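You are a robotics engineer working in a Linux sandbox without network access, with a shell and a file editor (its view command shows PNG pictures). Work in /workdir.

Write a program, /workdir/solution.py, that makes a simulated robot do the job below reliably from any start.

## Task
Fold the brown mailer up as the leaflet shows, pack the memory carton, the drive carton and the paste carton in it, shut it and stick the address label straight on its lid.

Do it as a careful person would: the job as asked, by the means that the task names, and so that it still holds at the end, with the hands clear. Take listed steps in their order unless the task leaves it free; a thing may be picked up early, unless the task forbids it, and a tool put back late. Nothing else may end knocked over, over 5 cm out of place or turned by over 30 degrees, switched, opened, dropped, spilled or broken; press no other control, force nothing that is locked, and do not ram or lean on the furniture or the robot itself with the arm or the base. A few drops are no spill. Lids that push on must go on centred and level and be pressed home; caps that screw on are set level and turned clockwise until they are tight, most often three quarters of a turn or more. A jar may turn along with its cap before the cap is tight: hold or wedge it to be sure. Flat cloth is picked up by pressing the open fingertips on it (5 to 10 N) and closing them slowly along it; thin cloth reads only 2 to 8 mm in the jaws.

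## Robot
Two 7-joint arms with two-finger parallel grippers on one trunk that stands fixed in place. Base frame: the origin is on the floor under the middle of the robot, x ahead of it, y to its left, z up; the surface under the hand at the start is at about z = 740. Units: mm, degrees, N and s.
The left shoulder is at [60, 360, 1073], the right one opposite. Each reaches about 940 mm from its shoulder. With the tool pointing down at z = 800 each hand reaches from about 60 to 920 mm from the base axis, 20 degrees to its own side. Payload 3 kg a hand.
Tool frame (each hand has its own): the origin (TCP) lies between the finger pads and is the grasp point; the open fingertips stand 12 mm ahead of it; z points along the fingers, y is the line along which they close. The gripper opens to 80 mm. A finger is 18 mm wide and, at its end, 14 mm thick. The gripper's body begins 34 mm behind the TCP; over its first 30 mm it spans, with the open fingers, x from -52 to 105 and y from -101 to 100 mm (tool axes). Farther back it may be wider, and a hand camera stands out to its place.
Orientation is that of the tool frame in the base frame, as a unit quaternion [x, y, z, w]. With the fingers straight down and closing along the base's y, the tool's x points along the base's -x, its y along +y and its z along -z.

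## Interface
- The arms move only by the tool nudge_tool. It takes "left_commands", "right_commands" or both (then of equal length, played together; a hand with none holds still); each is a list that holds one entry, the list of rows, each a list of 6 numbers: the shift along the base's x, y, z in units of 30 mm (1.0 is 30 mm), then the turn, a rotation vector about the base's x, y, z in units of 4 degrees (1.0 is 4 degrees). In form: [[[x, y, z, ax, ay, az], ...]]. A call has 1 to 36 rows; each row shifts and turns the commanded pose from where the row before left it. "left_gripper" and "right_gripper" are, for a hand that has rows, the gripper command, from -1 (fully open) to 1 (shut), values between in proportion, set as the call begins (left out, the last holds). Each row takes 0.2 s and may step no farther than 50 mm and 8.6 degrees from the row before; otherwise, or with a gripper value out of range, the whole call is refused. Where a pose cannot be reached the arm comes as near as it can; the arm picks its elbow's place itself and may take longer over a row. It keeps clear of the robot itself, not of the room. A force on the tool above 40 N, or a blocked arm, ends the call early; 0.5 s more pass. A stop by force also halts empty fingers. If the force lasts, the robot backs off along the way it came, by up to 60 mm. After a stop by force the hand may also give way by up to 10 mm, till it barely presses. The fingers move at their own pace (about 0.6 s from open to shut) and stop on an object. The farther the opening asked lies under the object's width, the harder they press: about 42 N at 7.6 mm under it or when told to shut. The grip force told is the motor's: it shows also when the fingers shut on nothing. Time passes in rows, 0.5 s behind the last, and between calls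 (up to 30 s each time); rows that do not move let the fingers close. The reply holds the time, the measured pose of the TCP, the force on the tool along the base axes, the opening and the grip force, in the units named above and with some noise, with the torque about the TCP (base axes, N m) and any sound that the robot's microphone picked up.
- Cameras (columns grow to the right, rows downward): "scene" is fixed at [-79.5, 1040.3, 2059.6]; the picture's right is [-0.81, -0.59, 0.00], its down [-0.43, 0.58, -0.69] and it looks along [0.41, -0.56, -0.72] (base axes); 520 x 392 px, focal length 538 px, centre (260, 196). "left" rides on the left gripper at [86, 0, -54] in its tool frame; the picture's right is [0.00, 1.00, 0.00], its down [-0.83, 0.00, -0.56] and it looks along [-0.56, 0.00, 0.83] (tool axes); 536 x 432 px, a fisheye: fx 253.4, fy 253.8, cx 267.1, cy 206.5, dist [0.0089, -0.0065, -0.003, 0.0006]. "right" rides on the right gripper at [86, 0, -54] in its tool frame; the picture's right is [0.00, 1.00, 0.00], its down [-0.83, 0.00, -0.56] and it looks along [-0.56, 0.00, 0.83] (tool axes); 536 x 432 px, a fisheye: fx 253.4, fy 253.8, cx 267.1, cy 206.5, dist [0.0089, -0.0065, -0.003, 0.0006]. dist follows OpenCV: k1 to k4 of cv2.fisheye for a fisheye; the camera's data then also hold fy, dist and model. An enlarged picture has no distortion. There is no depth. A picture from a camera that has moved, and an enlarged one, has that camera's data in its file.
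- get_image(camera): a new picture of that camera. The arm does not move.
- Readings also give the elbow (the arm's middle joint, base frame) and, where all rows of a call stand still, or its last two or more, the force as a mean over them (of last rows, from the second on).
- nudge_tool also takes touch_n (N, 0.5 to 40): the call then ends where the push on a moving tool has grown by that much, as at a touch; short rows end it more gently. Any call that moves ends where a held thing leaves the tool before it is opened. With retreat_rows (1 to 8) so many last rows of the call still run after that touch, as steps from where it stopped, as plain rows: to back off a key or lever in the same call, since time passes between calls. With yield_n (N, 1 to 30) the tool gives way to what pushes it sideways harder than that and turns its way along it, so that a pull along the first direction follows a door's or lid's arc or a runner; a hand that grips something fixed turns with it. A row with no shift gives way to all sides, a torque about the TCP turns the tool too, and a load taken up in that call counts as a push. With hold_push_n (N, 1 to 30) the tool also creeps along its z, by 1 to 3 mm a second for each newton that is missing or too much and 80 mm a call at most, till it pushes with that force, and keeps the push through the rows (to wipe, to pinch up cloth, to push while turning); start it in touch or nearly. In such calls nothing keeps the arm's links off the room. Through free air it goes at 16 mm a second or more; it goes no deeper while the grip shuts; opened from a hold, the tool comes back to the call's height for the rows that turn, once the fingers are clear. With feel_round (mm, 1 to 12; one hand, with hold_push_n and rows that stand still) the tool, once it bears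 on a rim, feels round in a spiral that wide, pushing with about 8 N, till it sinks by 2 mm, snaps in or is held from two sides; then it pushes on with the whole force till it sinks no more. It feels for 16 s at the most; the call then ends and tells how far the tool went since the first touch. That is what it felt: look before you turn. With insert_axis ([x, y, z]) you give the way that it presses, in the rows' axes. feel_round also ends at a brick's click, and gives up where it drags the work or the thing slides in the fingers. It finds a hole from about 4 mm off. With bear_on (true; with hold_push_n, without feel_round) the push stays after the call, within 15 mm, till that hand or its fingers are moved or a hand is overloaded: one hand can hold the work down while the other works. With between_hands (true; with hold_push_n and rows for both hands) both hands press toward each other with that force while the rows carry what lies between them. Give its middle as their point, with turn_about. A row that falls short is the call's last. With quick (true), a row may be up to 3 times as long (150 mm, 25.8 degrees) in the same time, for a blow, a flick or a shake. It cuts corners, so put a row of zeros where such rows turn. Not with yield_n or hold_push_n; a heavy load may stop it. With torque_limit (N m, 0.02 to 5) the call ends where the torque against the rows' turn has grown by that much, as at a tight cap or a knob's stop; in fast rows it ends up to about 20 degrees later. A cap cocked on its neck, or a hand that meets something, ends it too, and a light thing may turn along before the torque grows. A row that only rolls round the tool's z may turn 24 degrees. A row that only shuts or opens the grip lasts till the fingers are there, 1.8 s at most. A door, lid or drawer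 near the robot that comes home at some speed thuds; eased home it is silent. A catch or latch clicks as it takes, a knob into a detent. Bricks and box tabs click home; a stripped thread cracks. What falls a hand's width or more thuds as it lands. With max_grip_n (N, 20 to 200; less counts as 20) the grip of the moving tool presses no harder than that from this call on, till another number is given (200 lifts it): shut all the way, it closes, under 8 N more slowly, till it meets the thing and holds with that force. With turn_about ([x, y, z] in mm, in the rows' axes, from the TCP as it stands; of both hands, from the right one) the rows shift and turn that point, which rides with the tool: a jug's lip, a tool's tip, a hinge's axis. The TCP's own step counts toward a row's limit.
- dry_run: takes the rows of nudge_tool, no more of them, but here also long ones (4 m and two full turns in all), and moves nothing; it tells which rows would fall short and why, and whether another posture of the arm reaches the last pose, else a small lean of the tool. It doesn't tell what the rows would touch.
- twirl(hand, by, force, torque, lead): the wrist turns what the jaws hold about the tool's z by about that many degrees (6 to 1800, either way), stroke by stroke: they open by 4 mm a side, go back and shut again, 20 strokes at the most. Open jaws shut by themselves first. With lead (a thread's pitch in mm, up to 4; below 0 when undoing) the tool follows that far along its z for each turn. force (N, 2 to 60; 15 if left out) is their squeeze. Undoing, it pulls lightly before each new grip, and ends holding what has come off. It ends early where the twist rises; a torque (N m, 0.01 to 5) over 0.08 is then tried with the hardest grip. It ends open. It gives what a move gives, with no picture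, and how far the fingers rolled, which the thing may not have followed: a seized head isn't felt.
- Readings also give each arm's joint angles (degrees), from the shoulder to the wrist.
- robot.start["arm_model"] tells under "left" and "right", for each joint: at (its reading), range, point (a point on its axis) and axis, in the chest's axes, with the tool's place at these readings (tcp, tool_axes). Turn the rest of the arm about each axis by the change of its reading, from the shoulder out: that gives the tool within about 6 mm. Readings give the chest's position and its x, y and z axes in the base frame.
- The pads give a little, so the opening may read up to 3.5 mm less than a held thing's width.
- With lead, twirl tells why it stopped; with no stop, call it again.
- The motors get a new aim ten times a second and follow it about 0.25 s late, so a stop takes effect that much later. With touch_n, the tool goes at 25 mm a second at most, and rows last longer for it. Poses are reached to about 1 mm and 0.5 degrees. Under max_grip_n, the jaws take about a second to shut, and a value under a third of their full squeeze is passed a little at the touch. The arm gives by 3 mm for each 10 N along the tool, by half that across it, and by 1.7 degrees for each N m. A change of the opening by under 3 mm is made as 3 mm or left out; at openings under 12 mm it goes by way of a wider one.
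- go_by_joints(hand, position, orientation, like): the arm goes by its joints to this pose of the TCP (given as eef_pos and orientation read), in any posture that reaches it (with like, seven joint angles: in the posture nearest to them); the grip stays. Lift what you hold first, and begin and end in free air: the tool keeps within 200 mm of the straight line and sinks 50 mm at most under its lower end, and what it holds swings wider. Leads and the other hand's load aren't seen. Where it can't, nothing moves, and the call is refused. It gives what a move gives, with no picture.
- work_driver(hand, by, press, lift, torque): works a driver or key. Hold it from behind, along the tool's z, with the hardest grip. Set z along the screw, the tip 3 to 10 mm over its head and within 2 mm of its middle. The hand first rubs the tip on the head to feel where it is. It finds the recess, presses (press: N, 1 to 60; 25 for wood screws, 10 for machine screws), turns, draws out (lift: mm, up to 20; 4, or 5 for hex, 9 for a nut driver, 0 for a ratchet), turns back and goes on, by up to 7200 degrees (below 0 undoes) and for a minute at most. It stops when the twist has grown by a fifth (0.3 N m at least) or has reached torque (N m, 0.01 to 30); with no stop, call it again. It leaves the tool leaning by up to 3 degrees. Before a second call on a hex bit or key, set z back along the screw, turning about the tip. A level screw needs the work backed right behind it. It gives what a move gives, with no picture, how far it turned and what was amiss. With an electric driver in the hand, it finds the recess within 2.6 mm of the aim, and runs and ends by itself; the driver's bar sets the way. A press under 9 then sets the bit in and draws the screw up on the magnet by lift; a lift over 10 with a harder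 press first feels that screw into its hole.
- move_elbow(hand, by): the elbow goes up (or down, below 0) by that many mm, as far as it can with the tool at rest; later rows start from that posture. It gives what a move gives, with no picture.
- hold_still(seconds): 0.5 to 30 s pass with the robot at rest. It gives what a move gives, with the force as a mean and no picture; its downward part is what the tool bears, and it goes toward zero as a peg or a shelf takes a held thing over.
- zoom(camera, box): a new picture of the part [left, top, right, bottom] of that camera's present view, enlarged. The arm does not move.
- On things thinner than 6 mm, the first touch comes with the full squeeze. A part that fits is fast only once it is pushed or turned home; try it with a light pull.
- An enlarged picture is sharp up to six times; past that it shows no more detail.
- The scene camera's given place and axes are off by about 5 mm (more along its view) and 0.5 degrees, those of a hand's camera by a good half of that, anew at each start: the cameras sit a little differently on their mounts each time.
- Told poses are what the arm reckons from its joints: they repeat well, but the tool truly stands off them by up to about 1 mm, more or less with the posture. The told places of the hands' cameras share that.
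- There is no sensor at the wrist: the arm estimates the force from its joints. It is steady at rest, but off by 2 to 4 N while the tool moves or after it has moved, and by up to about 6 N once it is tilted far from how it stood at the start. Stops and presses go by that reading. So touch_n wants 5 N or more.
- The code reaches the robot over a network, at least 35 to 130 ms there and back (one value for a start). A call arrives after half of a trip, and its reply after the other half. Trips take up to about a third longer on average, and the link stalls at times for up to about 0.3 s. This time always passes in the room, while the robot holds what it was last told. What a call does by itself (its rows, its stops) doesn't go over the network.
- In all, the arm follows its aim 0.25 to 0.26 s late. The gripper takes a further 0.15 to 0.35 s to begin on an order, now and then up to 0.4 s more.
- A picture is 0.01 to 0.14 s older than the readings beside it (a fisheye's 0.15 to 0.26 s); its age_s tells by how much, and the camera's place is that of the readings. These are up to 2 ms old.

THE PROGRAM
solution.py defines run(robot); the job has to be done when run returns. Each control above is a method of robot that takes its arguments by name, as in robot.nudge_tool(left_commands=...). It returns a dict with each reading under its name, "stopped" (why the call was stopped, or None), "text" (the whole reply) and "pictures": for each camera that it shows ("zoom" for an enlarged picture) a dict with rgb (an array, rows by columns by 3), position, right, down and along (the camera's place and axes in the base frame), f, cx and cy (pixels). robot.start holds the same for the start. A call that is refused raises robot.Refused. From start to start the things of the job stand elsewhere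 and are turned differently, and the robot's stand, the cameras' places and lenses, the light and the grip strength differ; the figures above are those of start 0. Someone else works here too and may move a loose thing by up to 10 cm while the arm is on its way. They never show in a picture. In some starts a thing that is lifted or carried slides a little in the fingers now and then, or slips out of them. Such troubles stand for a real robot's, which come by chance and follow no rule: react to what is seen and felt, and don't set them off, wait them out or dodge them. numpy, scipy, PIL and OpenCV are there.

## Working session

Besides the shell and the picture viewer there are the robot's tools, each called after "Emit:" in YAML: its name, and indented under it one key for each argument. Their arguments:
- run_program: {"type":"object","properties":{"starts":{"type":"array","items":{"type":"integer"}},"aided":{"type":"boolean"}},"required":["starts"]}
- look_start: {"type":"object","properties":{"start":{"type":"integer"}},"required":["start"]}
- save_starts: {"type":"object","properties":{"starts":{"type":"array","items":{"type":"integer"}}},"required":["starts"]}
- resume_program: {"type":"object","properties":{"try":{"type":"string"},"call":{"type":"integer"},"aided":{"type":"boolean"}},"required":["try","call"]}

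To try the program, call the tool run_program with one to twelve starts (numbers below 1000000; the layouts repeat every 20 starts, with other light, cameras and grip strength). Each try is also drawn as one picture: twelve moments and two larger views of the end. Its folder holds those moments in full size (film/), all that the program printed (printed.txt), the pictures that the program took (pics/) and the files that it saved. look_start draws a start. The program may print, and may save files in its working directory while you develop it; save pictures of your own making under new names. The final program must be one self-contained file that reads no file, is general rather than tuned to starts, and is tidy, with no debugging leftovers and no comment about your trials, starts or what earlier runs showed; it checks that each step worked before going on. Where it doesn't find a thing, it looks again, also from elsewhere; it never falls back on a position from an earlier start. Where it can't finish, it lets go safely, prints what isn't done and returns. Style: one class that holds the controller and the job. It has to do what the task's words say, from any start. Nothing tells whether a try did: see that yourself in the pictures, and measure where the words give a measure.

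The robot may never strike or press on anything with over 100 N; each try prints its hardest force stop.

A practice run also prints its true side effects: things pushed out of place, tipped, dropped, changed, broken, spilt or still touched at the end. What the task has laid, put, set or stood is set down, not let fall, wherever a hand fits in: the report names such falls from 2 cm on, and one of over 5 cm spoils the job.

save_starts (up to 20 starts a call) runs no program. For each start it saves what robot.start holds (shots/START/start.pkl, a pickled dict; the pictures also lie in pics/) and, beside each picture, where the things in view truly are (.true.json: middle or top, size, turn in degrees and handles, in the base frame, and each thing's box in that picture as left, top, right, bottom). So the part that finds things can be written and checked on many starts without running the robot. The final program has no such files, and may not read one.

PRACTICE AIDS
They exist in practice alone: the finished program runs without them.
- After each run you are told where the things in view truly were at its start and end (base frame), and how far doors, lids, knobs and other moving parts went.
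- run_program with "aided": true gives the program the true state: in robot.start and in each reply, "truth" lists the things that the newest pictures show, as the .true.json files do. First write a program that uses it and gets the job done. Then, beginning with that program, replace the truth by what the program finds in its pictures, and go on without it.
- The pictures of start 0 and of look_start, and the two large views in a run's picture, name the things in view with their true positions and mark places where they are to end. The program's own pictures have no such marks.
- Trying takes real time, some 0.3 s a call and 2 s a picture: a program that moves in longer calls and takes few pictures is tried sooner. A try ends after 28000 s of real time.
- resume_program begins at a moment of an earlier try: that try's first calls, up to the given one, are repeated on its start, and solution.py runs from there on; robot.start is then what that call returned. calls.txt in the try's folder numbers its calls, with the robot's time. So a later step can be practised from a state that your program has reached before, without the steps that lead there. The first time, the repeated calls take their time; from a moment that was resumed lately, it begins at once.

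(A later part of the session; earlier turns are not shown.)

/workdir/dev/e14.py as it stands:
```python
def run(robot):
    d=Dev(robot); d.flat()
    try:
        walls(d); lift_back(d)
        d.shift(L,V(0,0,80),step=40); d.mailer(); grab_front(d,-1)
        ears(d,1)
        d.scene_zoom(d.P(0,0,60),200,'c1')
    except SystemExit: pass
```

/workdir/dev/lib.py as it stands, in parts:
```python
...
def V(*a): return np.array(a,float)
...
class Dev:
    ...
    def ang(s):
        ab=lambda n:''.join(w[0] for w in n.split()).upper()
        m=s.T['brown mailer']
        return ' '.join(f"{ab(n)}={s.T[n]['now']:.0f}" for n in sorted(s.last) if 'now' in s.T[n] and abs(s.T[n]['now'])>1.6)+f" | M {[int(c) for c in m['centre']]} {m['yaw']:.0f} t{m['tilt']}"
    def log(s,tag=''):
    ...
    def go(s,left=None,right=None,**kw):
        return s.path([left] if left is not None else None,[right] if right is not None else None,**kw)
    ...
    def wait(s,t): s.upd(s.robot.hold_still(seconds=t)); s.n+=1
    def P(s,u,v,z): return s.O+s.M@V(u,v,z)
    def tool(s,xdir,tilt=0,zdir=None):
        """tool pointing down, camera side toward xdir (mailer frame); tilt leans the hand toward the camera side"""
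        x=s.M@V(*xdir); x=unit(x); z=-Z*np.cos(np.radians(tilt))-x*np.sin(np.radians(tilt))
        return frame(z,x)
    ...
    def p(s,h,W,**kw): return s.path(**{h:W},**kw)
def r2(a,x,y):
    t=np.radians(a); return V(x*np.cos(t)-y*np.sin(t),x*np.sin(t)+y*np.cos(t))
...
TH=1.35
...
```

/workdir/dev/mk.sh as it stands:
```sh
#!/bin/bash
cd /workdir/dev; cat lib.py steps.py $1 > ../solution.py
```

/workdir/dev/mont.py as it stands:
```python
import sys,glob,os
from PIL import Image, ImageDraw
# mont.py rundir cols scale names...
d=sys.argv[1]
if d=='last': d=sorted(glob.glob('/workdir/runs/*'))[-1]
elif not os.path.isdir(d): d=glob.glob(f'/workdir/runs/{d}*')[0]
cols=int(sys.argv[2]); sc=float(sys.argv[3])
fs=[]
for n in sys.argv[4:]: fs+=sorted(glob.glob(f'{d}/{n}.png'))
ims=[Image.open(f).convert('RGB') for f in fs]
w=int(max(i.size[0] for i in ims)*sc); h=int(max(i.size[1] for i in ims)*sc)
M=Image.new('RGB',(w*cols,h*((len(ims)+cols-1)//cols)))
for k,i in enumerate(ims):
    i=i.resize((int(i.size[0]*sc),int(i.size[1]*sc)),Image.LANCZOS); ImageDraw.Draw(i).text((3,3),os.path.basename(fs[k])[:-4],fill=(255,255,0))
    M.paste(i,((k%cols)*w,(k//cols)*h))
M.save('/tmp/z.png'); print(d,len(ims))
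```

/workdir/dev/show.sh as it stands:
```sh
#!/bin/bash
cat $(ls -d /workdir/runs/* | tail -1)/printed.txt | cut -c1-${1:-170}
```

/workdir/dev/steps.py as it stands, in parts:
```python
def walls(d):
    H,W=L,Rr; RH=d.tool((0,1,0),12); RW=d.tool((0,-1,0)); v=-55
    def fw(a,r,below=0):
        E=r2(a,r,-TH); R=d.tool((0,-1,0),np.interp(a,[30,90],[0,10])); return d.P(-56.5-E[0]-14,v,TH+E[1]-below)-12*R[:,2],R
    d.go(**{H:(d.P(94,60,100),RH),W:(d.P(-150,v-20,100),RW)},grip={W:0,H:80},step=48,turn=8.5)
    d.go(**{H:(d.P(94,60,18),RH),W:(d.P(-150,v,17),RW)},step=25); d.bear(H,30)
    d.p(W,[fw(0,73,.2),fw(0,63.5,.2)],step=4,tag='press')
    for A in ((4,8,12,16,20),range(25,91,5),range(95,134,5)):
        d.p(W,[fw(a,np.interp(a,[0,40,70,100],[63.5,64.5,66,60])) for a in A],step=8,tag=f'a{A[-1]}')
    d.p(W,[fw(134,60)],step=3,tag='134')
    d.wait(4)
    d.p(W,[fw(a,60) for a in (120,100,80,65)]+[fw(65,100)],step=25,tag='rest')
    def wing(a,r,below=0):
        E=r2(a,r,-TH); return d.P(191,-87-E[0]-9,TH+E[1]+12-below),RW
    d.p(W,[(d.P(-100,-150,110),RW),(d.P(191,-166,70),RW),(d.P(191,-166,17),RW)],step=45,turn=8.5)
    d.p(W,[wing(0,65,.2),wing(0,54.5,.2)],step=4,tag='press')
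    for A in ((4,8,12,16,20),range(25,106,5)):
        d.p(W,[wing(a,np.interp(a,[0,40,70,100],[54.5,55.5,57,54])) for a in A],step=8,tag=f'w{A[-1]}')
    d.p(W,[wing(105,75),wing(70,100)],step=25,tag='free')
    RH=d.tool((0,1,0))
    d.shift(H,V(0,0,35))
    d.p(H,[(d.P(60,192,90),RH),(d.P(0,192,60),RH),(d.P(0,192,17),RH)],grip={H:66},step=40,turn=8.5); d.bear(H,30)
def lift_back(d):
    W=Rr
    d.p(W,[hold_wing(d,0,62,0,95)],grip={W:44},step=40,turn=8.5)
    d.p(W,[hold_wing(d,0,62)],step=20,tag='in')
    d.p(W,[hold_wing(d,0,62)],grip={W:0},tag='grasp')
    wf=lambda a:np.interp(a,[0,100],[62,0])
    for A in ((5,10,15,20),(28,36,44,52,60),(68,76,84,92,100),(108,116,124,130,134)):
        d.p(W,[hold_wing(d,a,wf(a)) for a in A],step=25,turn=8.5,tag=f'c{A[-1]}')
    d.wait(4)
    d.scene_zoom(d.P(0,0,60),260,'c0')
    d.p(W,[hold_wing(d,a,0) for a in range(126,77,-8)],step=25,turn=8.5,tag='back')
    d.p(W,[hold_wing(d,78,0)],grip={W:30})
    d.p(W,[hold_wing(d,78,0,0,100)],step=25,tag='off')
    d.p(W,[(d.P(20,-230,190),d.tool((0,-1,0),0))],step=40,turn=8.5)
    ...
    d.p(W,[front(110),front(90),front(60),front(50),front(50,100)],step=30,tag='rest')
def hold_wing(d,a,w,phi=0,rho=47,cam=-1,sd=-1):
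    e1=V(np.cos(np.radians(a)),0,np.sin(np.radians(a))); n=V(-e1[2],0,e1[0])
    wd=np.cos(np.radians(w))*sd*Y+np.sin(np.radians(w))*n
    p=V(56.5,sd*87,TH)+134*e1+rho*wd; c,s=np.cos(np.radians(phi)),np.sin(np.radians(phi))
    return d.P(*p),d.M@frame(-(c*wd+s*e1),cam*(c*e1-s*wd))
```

```bash
cd /workdir; dev/show.sh 150 | head -12; python3 dev/mont.py last 2 1 'c?'
```

```text
flat [427.7  92.9 740. ] 10.402880576088176
[3] bear t6 l(94.7,59.0,16.3) F(-8,9,28) w80  | M [428, 92, 742] -80 t0  
[4] press t8 r(-137.0,-55.2,12.1) F(-6,0,6) w0  | M [428, 92, 742] -79 t0  
[5] a20 t9 r(-134.0,-56.6,32.3) F(-6,-3,-0) w0 BW=4 FW=6 | M [430, 91, 746] -79 t4  
[6] a90 t13 r(-72.4,-57.2,75.1) F(-1,1,1) w0 FW=25 | M [431, 91, 742] -79 t0  
[7] a130 t15 r(-33.9,-57.6,59.7) F(1,-1,1) w0 FW=25 | M [431, 91, 742] -79 t0  
[8] 134 t16 r(-29.6,-57.3,56.8) F(-1,-1,3) w0 FW=25 | M [431, 91, 742] -79 t0  
[10] rest t22 r(-114.7,-56.7,102.5) F(-0,2,0) w0 FW=25 | M [431, 91, 742] -79 t0  
[12] press t27 r(191.1,-155.5,12.1) F(0,-9,3) w0  | M [431, 91, 742] -79 t0  
[13] w20 t28 r(191.3,-152.5,30.3) F(1,-9,3) w0 RLW=18 | M [432, 91, 742] -79 t0  
[14] w105 t32 r(190.4,-81.1,70.0) F(-0,-0,11) w0 RLW=106 | M [432, 91, 741] -79 t0  
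[15] free t34 r(190.5,-131.6,106.4) F(4,2,0) w0 RLW=52 | M [432, 91, 742] -79 t0  
/workdir/runs/025_start11 2
```

```bash
cd /workdir; python3 - <<'E'
s=open('dev/steps.py').read()
i=s.index('def walls'); j=s.index('def lift_back')
s='''def pin(d,h,u,v,lean=0,sd=1,over=7):
    R=d.tool((0,sd,0),lean); low=2.7+9*np.sin(np.radians(lean))
    return lambda z:(d.P(u,v,low+(z if z else -over))-12*R[:,2],R)
def walls(d):
    H,W=L,Rr; RW=d.tool((0,-1,0)); v=-55
    def fw(a,r,below=0):
        E=r2(a,r,-TH); R=d.tool((0,-1,0),np.interp(a,[30,90],[0,10])); return d.P(-56.5-E[0]-14,v,TH+E[1]-below)-12*R[:,2],R
    A=pin(d,H,64,58,10); B=pin(d,H,160,58,10); C=pin(d,H,0,190)
    d.go(**{H:A(80),W:(d.P(-150,v-20,100),RW)},grip={W:0,H:66},step=48,turn=8.5)
    d.go(**{H:A(4),W:(d.P(-150,v,17),RW)},step=25); d.p(H,[A(0)],step=4,tag='pinA')
    d.p(W,[fw(0,73,.2),fw(0,61,.2)],step=4,tag='press')
    for S in ((4,8,12,16,20),range(25,61,5),range(65,111,5)):
        d.p(W,[fw(a,np.interp(a,[0,20,50,70,100],[61,62,65.5,66,60])) for a in S],step=8,tag=f'a{S[-1]}')
    d.wait(3)
    d.p(W,[fw(a,66,8) for a in (95,80,65,50,44)],step=25,tag='rest')
    d.p(H,[A(14),B(14),B(4)],step=25); d.p(H,[B(0)],step=4,tag='pinB')
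    d.p(W,[fw(a,np.interp(a,[70,100],[69,60]),np.interp(a,[70,100],[8,0])) for a in range(50,131,8)]+[fw(134,60)],step=12,tag='134')
    d.wait(4)
    d.p(W,[fw(a,60) for a in (120,100,80,65)]+[fw(65,100)],step=25,tag='rest')
    def wing(a,r,below=0):
        E=r2(a,r,-TH); return d.P(191,-87-E[0]-9,TH+E[1]+12-below),RW
    d.p(W,[(d.P(-100,-150,110),RW),(d.P(191,-166,70),RW),(d.P(191,-166,17),RW)],step=45,turn=8.5)
    d.p(W,[wing(0,65,.2),wing(0,55.5,.2)],step=4,tag='press')
    for S in ((4,8,12,16,20),range(25,106,5)):
        d.p(W,[wing(a,np.interp(a,[0,40,70,100],[55.5,56.5,57.5,57])) for a in S],step=8,tag=f'w{S[-1]}')
    d.p(W,[wing(105,75),wing(70,100)],step=25,tag='free')
    d.p(H,[B(20),(d.P(100,190,90),C(0)[1]),C(60),C(4)],step=40,turn=8.5); d.p(H,[C(0)],step=4,tag='pinC')
'''+s[j:]
open('dev/steps.py','w').write(s)
E
dev/mk.sh e14.py
```

```text
(no output)
```

Emit:
run_program:
  starts: [11]
  aided: true

```text
start 11: the program ran to its end; ended at 104 s after 51 calls; force stops 0; side effects: none; picture: runs/026_start11/film.png
truly, at the start (base frame, mm): brown mailer middle [428.0, 93.0, 741.0], turned -80.0 degrees; memory carton middle [384.0, -212.0, 748.0], turned 17.0 degrees; brown mailer inside top [431.0, 93.0, 743.0], turned -80.0 degrees; drive carton middle [577.0, -258.0, 748.0], turned 14.0 degrees; paste carton middle [723.0, -181.0, 748.0], turned 47.0 degrees; address label middle [685.0, 341.0, 815.0], turned -119.0 degrees; brown mailer left back ear middle [493.0, 227.0, 741.0], turned to 0.0 degrees (shut 90.0, open 0.0); brown mailer back wall middle [517.0, 109.0, 741.0], turned to -0.0 degrees (shut 90.0, open 0.0); brown mailer left outer wall middle [404.0, 223.0, 741.0], turned to -0.0 degrees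 (shut 90.0, open 0.0); brown mailer left lid wing middle [584.0, 235.0, 741.0], turned to 0.0 degrees (shut 90.0, open 0.0); brown mailer lid middle [604.0, 125.0, 741.0], turned to -0.0 degrees (shut 90.0, open 0.0); brown mailer left wall top middle [397.0, 260.0, 741.0], turned to 0.0 degrees (shut 90.0, open 0.0); brown mailer left inner wall middle [390.0, 296.0, 741.0], turned to 0.0 degrees (shut 90.0, open 0.0); brown mailer left front ear middle [318.0, 194.0, 741.0], turned to -0.0 degrees (shut 90.0, open 0.0); brown mailer front wall middle [339.0, 76.0, 741.0], turned to 0.0 degrees (shut 90.0, open 0.0); brown mailer right back ear middle [537.0, -9.0, 741.0], turned to 0.0 degrees (shut 90.0, open 0.0)
truly, at the end (base frame, mm): brown mailer middle [427.0, 62.0, 741.0], turned -86.0 degrees; memory carton middle [383.0, -215.0, 748.0], turned 15.0 degrees; brown mailer inside top [431.0, 62.0, 743.0], turned -86.0 degrees; drive carton middle [577.0, -258.0, 748.0], turned 14.0 degrees; paste carton middle [723.0, -181.0, 748.0], turned 47.0 degrees; address label middle [685.0, 341.0, 815.0], turned -119.0 degrees; brown mailer front wall middle [337.0, 55.0, 742.0], turned to 0.0 degrees (shut 90.0, open 0.0); brown mailer right front ear middle [347.0, -65.0, 742.0], turned to 0.2 degrees (shut 90.0, open 0.0); brown mailer right outer wall middle [437.0, -70.0, 742.0], turned to 0.0 degrees (shut 90.0, open 0.0); brown mailer left front ear middle [329.0, 175.0, 742.0], turned to 1.2 degrees (shut 90.0, open 0.0); brown mailer left wall top middle [415.0, 231.0, 742.0], turned to -0.7 degrees (shut 90.0, open 0.0); brown mailer left outer wall middle [417.0, 194.0, 742.0], turned to 0.1 degrees (shut 90.0, open 0.0); brown mailer back wall middle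 [498.0, 67.0, 772.0], turned to 65.1 degrees (shut 90.0, open 0.0); brown mailer left inner wall middle [412.0, 268.0, 742.0], turned to 0.7 degrees (shut 90.0, open 0.0); brown mailer right back ear middle [506.0, -53.0, 771.0], turned to 0.0 degrees (shut 90.0, open 0.0); brown mailer right wall top middle [439.0, -108.0, 742.0], turned to 0.0 degrees (shut 90.0, open 0.0)
truly, parts that move: brown mailer left back ear turns from 90 (shut) to 0 (open) degrees: 0 at the start, 0 to 0.1 on the way, 0.1 at the end; brown mailer back wall turns from 90 (shut) to 0 (open) degrees: -0 at the start, -0.1 to 68.9 on the way, 65.1 at the end; brown mailer left outer wall turns from 90 (shut) to 0 (open) degrees: -0 at the start, -0 to 1.4 on the way, 0.1 at the end; brown mailer left lid wing turns from 90 (shut) to 0 (open) degrees: 0 at the start, 0 to 0.8 on the way, 0.8 at the end; brown mailer lid turns from 90 (shut) to 0 (open) degrees: -0 at the start, -0 to 8.8 on the way, 1.2 at the end; brown mailer left wall top turns from 90 (shut) to 0 (open) degrees: 0 at the start, -0.8 to 0.5 on the way, -0.7 at the end; brown mailer left inner wall turns from 90 (shut) to 0 (open) degrees: 0 at the start, 0 to 1.1 on the way, 0.7 at the end; brown mailer left front ear turns from 90 (shut) to 0 (open) degrees: -0 at the start, -0 to 1.3 on the way, 1.2 at the end
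[3] pinA t6 l(63.2,60.2,16.2) F(-8,2,18) w66  | M [428, 92, 741] -80 t0  
[4] press t7 r(-143.8,-54.8,11.9) F(-31,0,9) w0  | M [428, 92, 741] -80 t0  
[5] a20 t9 r(-129.6,-55.0,32.6) F(-1,1,-0) w0  | M [428, 92, 741] -80 t0  
[6] a60 t11 r(-104.9,-56.9,69.3) F(1,1,1) w0  | M [428, 92, 741] -80 t0  
[7] a110 t14 r(-51.6,-57.9,70.1) F(-1,1,-0) w0  | M [428, 92, 741] -80 t0  
[9] rest t19 r(-119.3,-56.0,50.1) F(1,1,1) w0  | M [428, 92, 741] -80 t0  
[11] pinB t22 l(159.9,60.3,16.4) F(-7,3,19) w66  | M [428, 92, 742] -80 t0  
[12] 134 t24 r(-31.0,-57.6,57.1) F(-0,-0,3) w0  | M [428, 92, 742] -80 t0  
[14] rest t31 r(-115.2,-57.0,103.2) F(-1,-1,-1) w0  | M [428, 92, 742] -80 t0  
[16] press t35 r(190.3,-155.7,11.9) F(-2,-9,5) w0  | M [428, 92, 742] -79 t0  
[17] w20 t37 r(190.6,-153.1,30.6) F(2,-8,0) w0 RLW=18 | M [429, 92, 742] -79 t0  
[18] w105 t41 r(190.5,-81.7,70.5) F(3,-2,5) w0 RLW=105 | M [429, 92, 742] -79 t0  
[19] free t42 r(189.6,-131.7,106.6) F(1,2,-1) w0 RLW=51 | M [429, 92, 742] -79 t0  
[21] pinC t46 l(-0.4,190.0,14.9) F(-7,4,22) w66 RLW=51 | M [429, 92, 742] -79 t0  
[23] in t50 r(190.1,-109.3,42.8) F(-1,-1,1) w44 RLW=51 | M [429, 92, 742] -79 t0  
[24] grasp t51 r(189.9,-109.5,42.5) F(-0,-1,2) w3 RLW=62 | M [429, 92, 742] -79 t0  
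[25] c20 t53 r(170.0,-117.4,81.7) F(4,-2,1) w3 BW=11 L=9 RLW=48 | M [427, 92, 748] -80 t3  
[26] c60 t55 r(106.6,-130.3,127.3) F(6,-3,1) w3 BW=53 L=7 RLW=24 | M [425, 91, 744] -81 t1  
[27] c100 t58 r(32.1,-135.7,133.8) F(4,-8,3) w3 L=4 | M [425, 91, 742] -80 t0  
[28] c134 t59 r(-37.8,-135.3,100.0) F(3,-5,5) w3  | M [426, 91, 742] -80 t0  
[31] back t66 r(83.2,-135.0,133.0) F(1,-7,3) w3  | M [427, 92, 742] -80 t0  
[33] off t69 r(83.8,-186.7,132.3) F(2,-0,-1) w30 RLW=16 | M [427, 92, 742] -80 t0  
[39] upright t78 r(-56.9,-64.2,58.1) F(-0,-2,1) w0  | M [427, 92, 741] -80 t0  
[40] behind t80 l(97.3,134.5,43.8) F(-1,2,-0) w0 BW=69 | M [428, 65, 741] -85 t0  
[41] b30 t82 l(49.9,142.9,44.3) F(-1,1,-0) w0 BW=69 | M [428, 65, 741] -85 t0  
[42] b60 t84 l(33.1,128.5,49.1) F(-1,-1,-2) w0 BW=69 | M [428, 65, 741] -85 t0  
[43] b90 t86 l(35.8,112.1,53.4) F(-1,-1,-1) w0 BW=69 | M [428, 65, 741] -85 t0  
[44] b132 t87 l(36.3,89.7,53.2) F(-1,0,-1) w0 BW=65 | M [427, 62, 741] -86 t0  
[46] rest t94 l(9.8,150.7,111.2) F(-1,1,-0) w0 BW=65 | M [427, 62, 741] -86 t0  
[48] ear130 t98 l(-21.8,90.9,56.4) F(-1,0,-1) w0 BW=65 | M [427, 62, 741] -86 t0  
[50] rest t104 l(-46.5,129.2,111.7) F(-0,1,-1) w0 BW=65 | M [427, 62, 741] -86 t0
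```

```bash
cd /workdir; dev/show.sh 150 | head -6; python3 dev/mont.py last 2 1 'c?'
```

```text
flat [427.7  92.9 740. ] 10.402880576088176
[3] pinA t6 l(63.2,60.2,16.2) F(-8,2,18) w66  | M [428, 92, 741] -80 t0  
[4] press t7 r(-143.8,-54.8,11.9) F(-31,0,9) w0  | M [428, 92, 741] -80 t0  
[5] a20 t9 r(-129.6,-55.0,32.6) F(-1,1,-0) w0  | M [428, 92, 741] -80 t0  
[6] a60 t11 r(-104.9,-56.9,69.3) F(1,1,1) w0  | M [428, 92, 741] -80 t0  
[7] a110 t14 r(-51.6,-57.9,70.1) F(-1,1,-0) w0  | M [428, 92, 741] -80 t0  
/workdir/runs/026_start11 2
```

```bash
cd /workdir; python3 - <<'E'
s=open('dev/steps.py').read()
s=s.replace("d.p(W,[fw(0,73,.2),fw(0,61,.2)],step=4,tag='press')","d.p(W,[fw(0,73,-.7),fw(0,61,-.7)],step=4,tag='press')")
s=s.replace("def hold_wing(d,a,w,phi=0,rho=47,cam=-1,sd=-1):\n    e1=V(np.cos(np.radians(a)),0,np.sin(np.radians(a)));","def hold_wing(d,a,w,phi=0,rho=47,cam=-1,sd=-1,bend=0):\n    e0=V(np.cos(np.radians(a)),0,np.sin(np.radians(a))); a=a+bend; e1=V(np.cos(np.radians(a)),0,np.sin(np.radians(a)));")
s=s.replace("p=V(56.5,sd*87,TH)+134*e1","p=V(56.5,sd*87.5,TH)+68*e0+66*e1")
s=s.replace("d.p(W,[hold_wing(d,a,wf(a)) for a in A]","d.p(W,[hold_wing(d,a,wf(a),bend=min(8,a/2)) for a in A]")
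s=s.replace("(108,116,124,130,134)","(108,116,124,130,135)")
open('dev/steps.py','w').write(s)
s=open('dev/lib.py').read()
s=s.replace("""for n in sorted(s.last) if 'now' in s.T[n] and abs(s.T[n]['now'])>1.6)""","""for n in sorted(s.last) if 'now' in s.T[n] and abs(s.T[n]['now'])>1.6)""")
open('dev/lib.py','w').write(s)
E
dev/mk.sh e14.py
```

```text
(no output)
```

Emit:
run_program:
  starts: [11]
  aided: true

```text
start 11: the program ran to its end; ended at 108 s after 51 calls; force stops 0; side effects: none; picture: runs/027_start11/film.png
truly, at the start (base frame, mm): brown mailer middle [428.0, 93.0, 741.0], turned -80.0 degrees; memory carton middle [384.0, -212.0, 748.0], turned 17.0 degrees; brown mailer inside top [431.0, 93.0, 743.0], turned -80.0 degrees; drive carton middle [577.0, -258.0, 748.0], turned 14.0 degrees; paste carton middle [723.0, -181.0, 748.0], turned 47.0 degrees; address label middle [685.0, 341.0, 815.0], turned -119.0 degrees; brown mailer left back ear middle [493.0, 227.0, 741.0], turned to 0.0 degrees (shut 90.0, open 0.0); brown mailer back wall middle [517.0, 109.0, 741.0], turned to -0.0 degrees (shut 90.0, open 0.0); brown mailer left outer wall middle [404.0, 223.0, 741.0], turned to -0.0 degrees (shut 90.0, open 0.0); brown mailer left lid wing middle [584.0, 235.0, 741.0], turned to 0.0 degrees (shut 90.0, open 0.0); brown mailer lid middle [604.0, 125.0, 741.0], turned to -0.0 degrees (shut 90.0, open 0.0); brown mailer left wall top middle [397.0, 260.0, 741.0], turned to 0.0 degrees (shut 90.0, open 0.0); brown mailer left inner wall middle [390.0, 296.0, 741.0], turned to 0.0 degrees (shut 90.0, open 0.0); brown mailer left front ear middle [318.0, 194.0, 741.0], turned to -0.0 degrees (shut 90.0, open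 0.0); brown mailer front wall middle [339.0, 76.0, 741.0], turned to 0.0 degrees (shut 90.0, open 0.0); brown mailer right back ear middle [537.0, -9.0, 741.0], turned to 0.0 degrees (shut 90.0, open 0.0)
truly, at the end (base frame, mm): brown mailer middle [431.0, 93.0, 742.0], turned -79.0 degrees; memory carton middle [384.0, -212.0, 748.0], turned 17.0 degrees; brown mailer inside top [435.0, 93.0, 743.0], turned -79.0 degrees; drive carton middle [577.0, -258.0, 748.0], turned 14.0 degrees; paste carton middle [723.0, -181.0, 748.0], turned 47.0 degrees; address label middle [685.0, 341.0, 815.0], turned -119.0 degrees; brown mailer right front ear middle [368.0, -43.0, 742.0], turned to 0.0 degrees (shut 90.0, open 0.0); brown mailer front wall middle [343.0, 75.0, 742.0], turned to 1.1 degrees (shut 90.0, open 0.0); brown mailer right outer wall middle [458.0, -37.0, 742.0], turned to 0.0 degrees (shut 90.0, open 0.0); brown mailer left front ear middle [320.0, 192.0, 742.0], turned to 0.0 degrees (shut 90.0, open 0.0); brown mailer left outer wall middle [405.0, 222.0, 742.0], turned to 0.1 degrees (shut 90.0, open 0.0); brown mailer left wall top middle [397.0, 259.0, 742.0], turned to -0.7 degrees (shut 90.0, open 0.0); brown mailer right wall top middle [465.0, -74.0, 742.0], turned to -0.0 degrees (shut 90.0, open 0.0); brown mailer left inner wall middle [390.0, 295.0, 742.0], turned to 0.7 degrees (shut 90.0, open 0.0); brown mailer right inner wall middle [472.0, -110.0, 742.0], turned to -0.0 degrees (shut 90.0, open 0.0); brown mailer right back ear middle [542.0, -7.0, 742.0], turned to 0.0 degrees (shut 90.0, open 0.0)
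truly, parts that move: brown mailer left back ear turns from 90 (shut) to 0 (open) degrees: 0 at the start, 0 to 0.1 on the way, 0.1 at the end; brown mailer back wall turns from 90 (shut) to 0 (open) degrees: -0 at the start, -0 to 1.2 on the way, 0 at the end; brown mailer left outer wall turns from 90 (shut) to 0 (open) degrees: -0 at the start, -0 to 0.2 on the way, 0.1 at the end; brown mailer left lid wing turns from 90 (shut) to 0 (open) degrees: 0 at the start, 0 to 0.2 on the way, 0.2 at the end; brown mailer lid turns from 90 (shut) to 0 (open) degrees: -0 at the start, -0 to 0.1 on the way, -0 at the end; brown mailer left wall top turns from 90 (shut) to 0 (open) degrees: 0 at the start, -0.8 to 0 on the way, -0.7 at the end; brown mailer left inner wall turns from 90 (shut) to 0 (open) degrees: 0 at the start, 0 to 0.8 on the way, 0.7 at the end; brown mailer left front ear turns from 90 (shut) to 0 (open) degrees: -0 at the start, -0 to -0 on the way, 0 at the end
27.7  92.9 740. ] 10.402880576088176
[3] pinA t7 l(63.9,60.4,16.2) F(-6,3,19) w66  | M [428, 93, 741] -80 t0  
[4] press t8 r(-134.7,-56.3,12.6) F(-8,-4,7) w0  | M [430, 93, 741] -79 t0  
[5] a20 t10 r(-132.1,-56.4,31.2) F(-5,-1,-4) w0 FW=13 | M [430, 93, 743] -79 t1  
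[6] a60 t12 r(-104.7,-56.2,69.3) F(1,2,1) w0  | M [431, 93, 741] -79 t0  
[7] a110 t15 r(-51.9,-57.5,69.7) F(0,1,1) w0  | M [431, 93, 741] -79 t0  
[9] rest t20 r(-119.5,-56.3,49.7) F(-1,0,0) w0  | M [431, 93, 741] -79 t0  
[11] pinB t23 l(160.4,59.8,16.3) F(-5,2,17) w66  | M [431, 93, 742] -79 t0  
[12] 134 t26 r(-30.5,-57.7,57.0) F(0,1,0) w0  | M [431, 93, 742] -79 t0  
[14] rest t32 r(-114.6,-56.9,103.1) F(0,-0,3) w0  | M [431, 93, 742] -79 t0  
[16] press t37 r(190.2,-153.4,11.9) F(-1,-5,3) w0  | M [431, 93, 742] -79 t0  
[17] w20 t38 r(190.2,-150.9,30.1) F(-0,-3,-1) w0 RLW=17 | M [431, 92, 742] -79 t0  
[18] w105 t42 r(190.2,-81.7,68.6) F(2,-1,-0) w0 RLW=20 | M [431, 92, 742] -79 t0  
[19] free t44 r(189.5,-131.3,106.6) F(-0,0,2) w0 RLW=20 | M [431, 92, 742] -79 t0  
[21] pinC t47 l(-0.6,189.9,15.2) F(-7,3,23) w66 RLW=20 | M [431, 92, 742] -79 t0  
[23] in t51 r(189.8,-110.6,42.8) F(2,-1,2) w44 RLW=14 | M [431, 93, 742] -79 t0  
[24] grasp t53 r(189.5,-109.8,42.2) F(1,-1,1) w0 RLW=15 | M [431, 93, 742] -79 t0  
[25] c20 t55 r(161.4,-117.8,87.0) F(1,-2,2) w0 RLW=15 | M [431, 92, 742] -79 t0  
[26] c60 t58 r(96.7,-130.7,127.5) F(-0,-3,2) w0 RLW=15 | M [431, 92, 742] -79 t0  
[27] c100 t61 r(23.5,-135.2,130.3) F(2,-2,1) w0  | M [431, 92, 742] -79 t0  
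[28] c135 t62 r(-44.8,-134.3,89.5) F(3,-0,6) w0  | M [431, 92, 742] -79 t0  
[31] back t69 r(83.9,-134.6,131.8) F(1,-3,1) w0 RLW=15 | M [431, 92, 742] -79 t0  
[33] off t72 r(83.4,-188.1,131.6) F(3,1,0) w30 RLW=15 | M [431, 92, 742] -79 t0  
  !! 34 right err 2.7 0.4 
[39] upright t82 r(-58.1,-64.1,59.6) F(1,2,1) w0  | M [431, 93, 742] -79 t0  
[40] behind t84 l(97.6,134.8,44.2) F(-0,1,1) w0  | M [431, 93, 742] -79 t0  
[41] b30 t86 l(50.1,142.9,44.3) F(-0,2,0) w0  | M [431, 93, 742] -79 t0  
[42] b60 t88 l(33.4,128.7,49.2) F(0,1,-1) w0  | M [431, 93, 742] -79 t0  
[43] b90 t89 l(35.5,112.3,53.6) F(-0,2,-1) w0  | M [431, 93, 742] -79 t0  
[44] b132 t91 l(36.6,88.9,53.1) F(-0,0,-1) w0  | M [431, 93, 742] -79 t0  
[46] rest t97 l(9.5,150.6,112.0) F(-2,2,-1) w0  | M [431, 93, 742] -79 t0  
[48] ear130 t102 l(-21.5,90.2,56.4) F(-1,1,-1) w0  | M [431, 93, 742] -79 t0  
[50] rest t108 l(-46.5,128.5,110.9) F(-2,1,-1) w0  | M [431, 93, 742] -79 t0
```

```bash
cd /workdir; dev/show.sh 150 | head -4; python3 dev/mont.py last 2 1 'c?'
```

```text
flat [427.7  92.9 740. ] 10.402880576088176
[3] pinA t7 l(63.9,60.4,16.2) F(-6,3,19) w66  | M [428, 93, 741] -80 t0  
[4] press t8 r(-134.7,-56.3,12.6) F(-8,-4,7) w0  | M [430, 93, 741] -79 t0  
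[5] a20 t10 r(-132.1,-56.4,31.2) F(-5,-1,-4) w0 FW=13 | M [430, 93, 743] -79 t1  
/workdir/runs/027_start11 2
```

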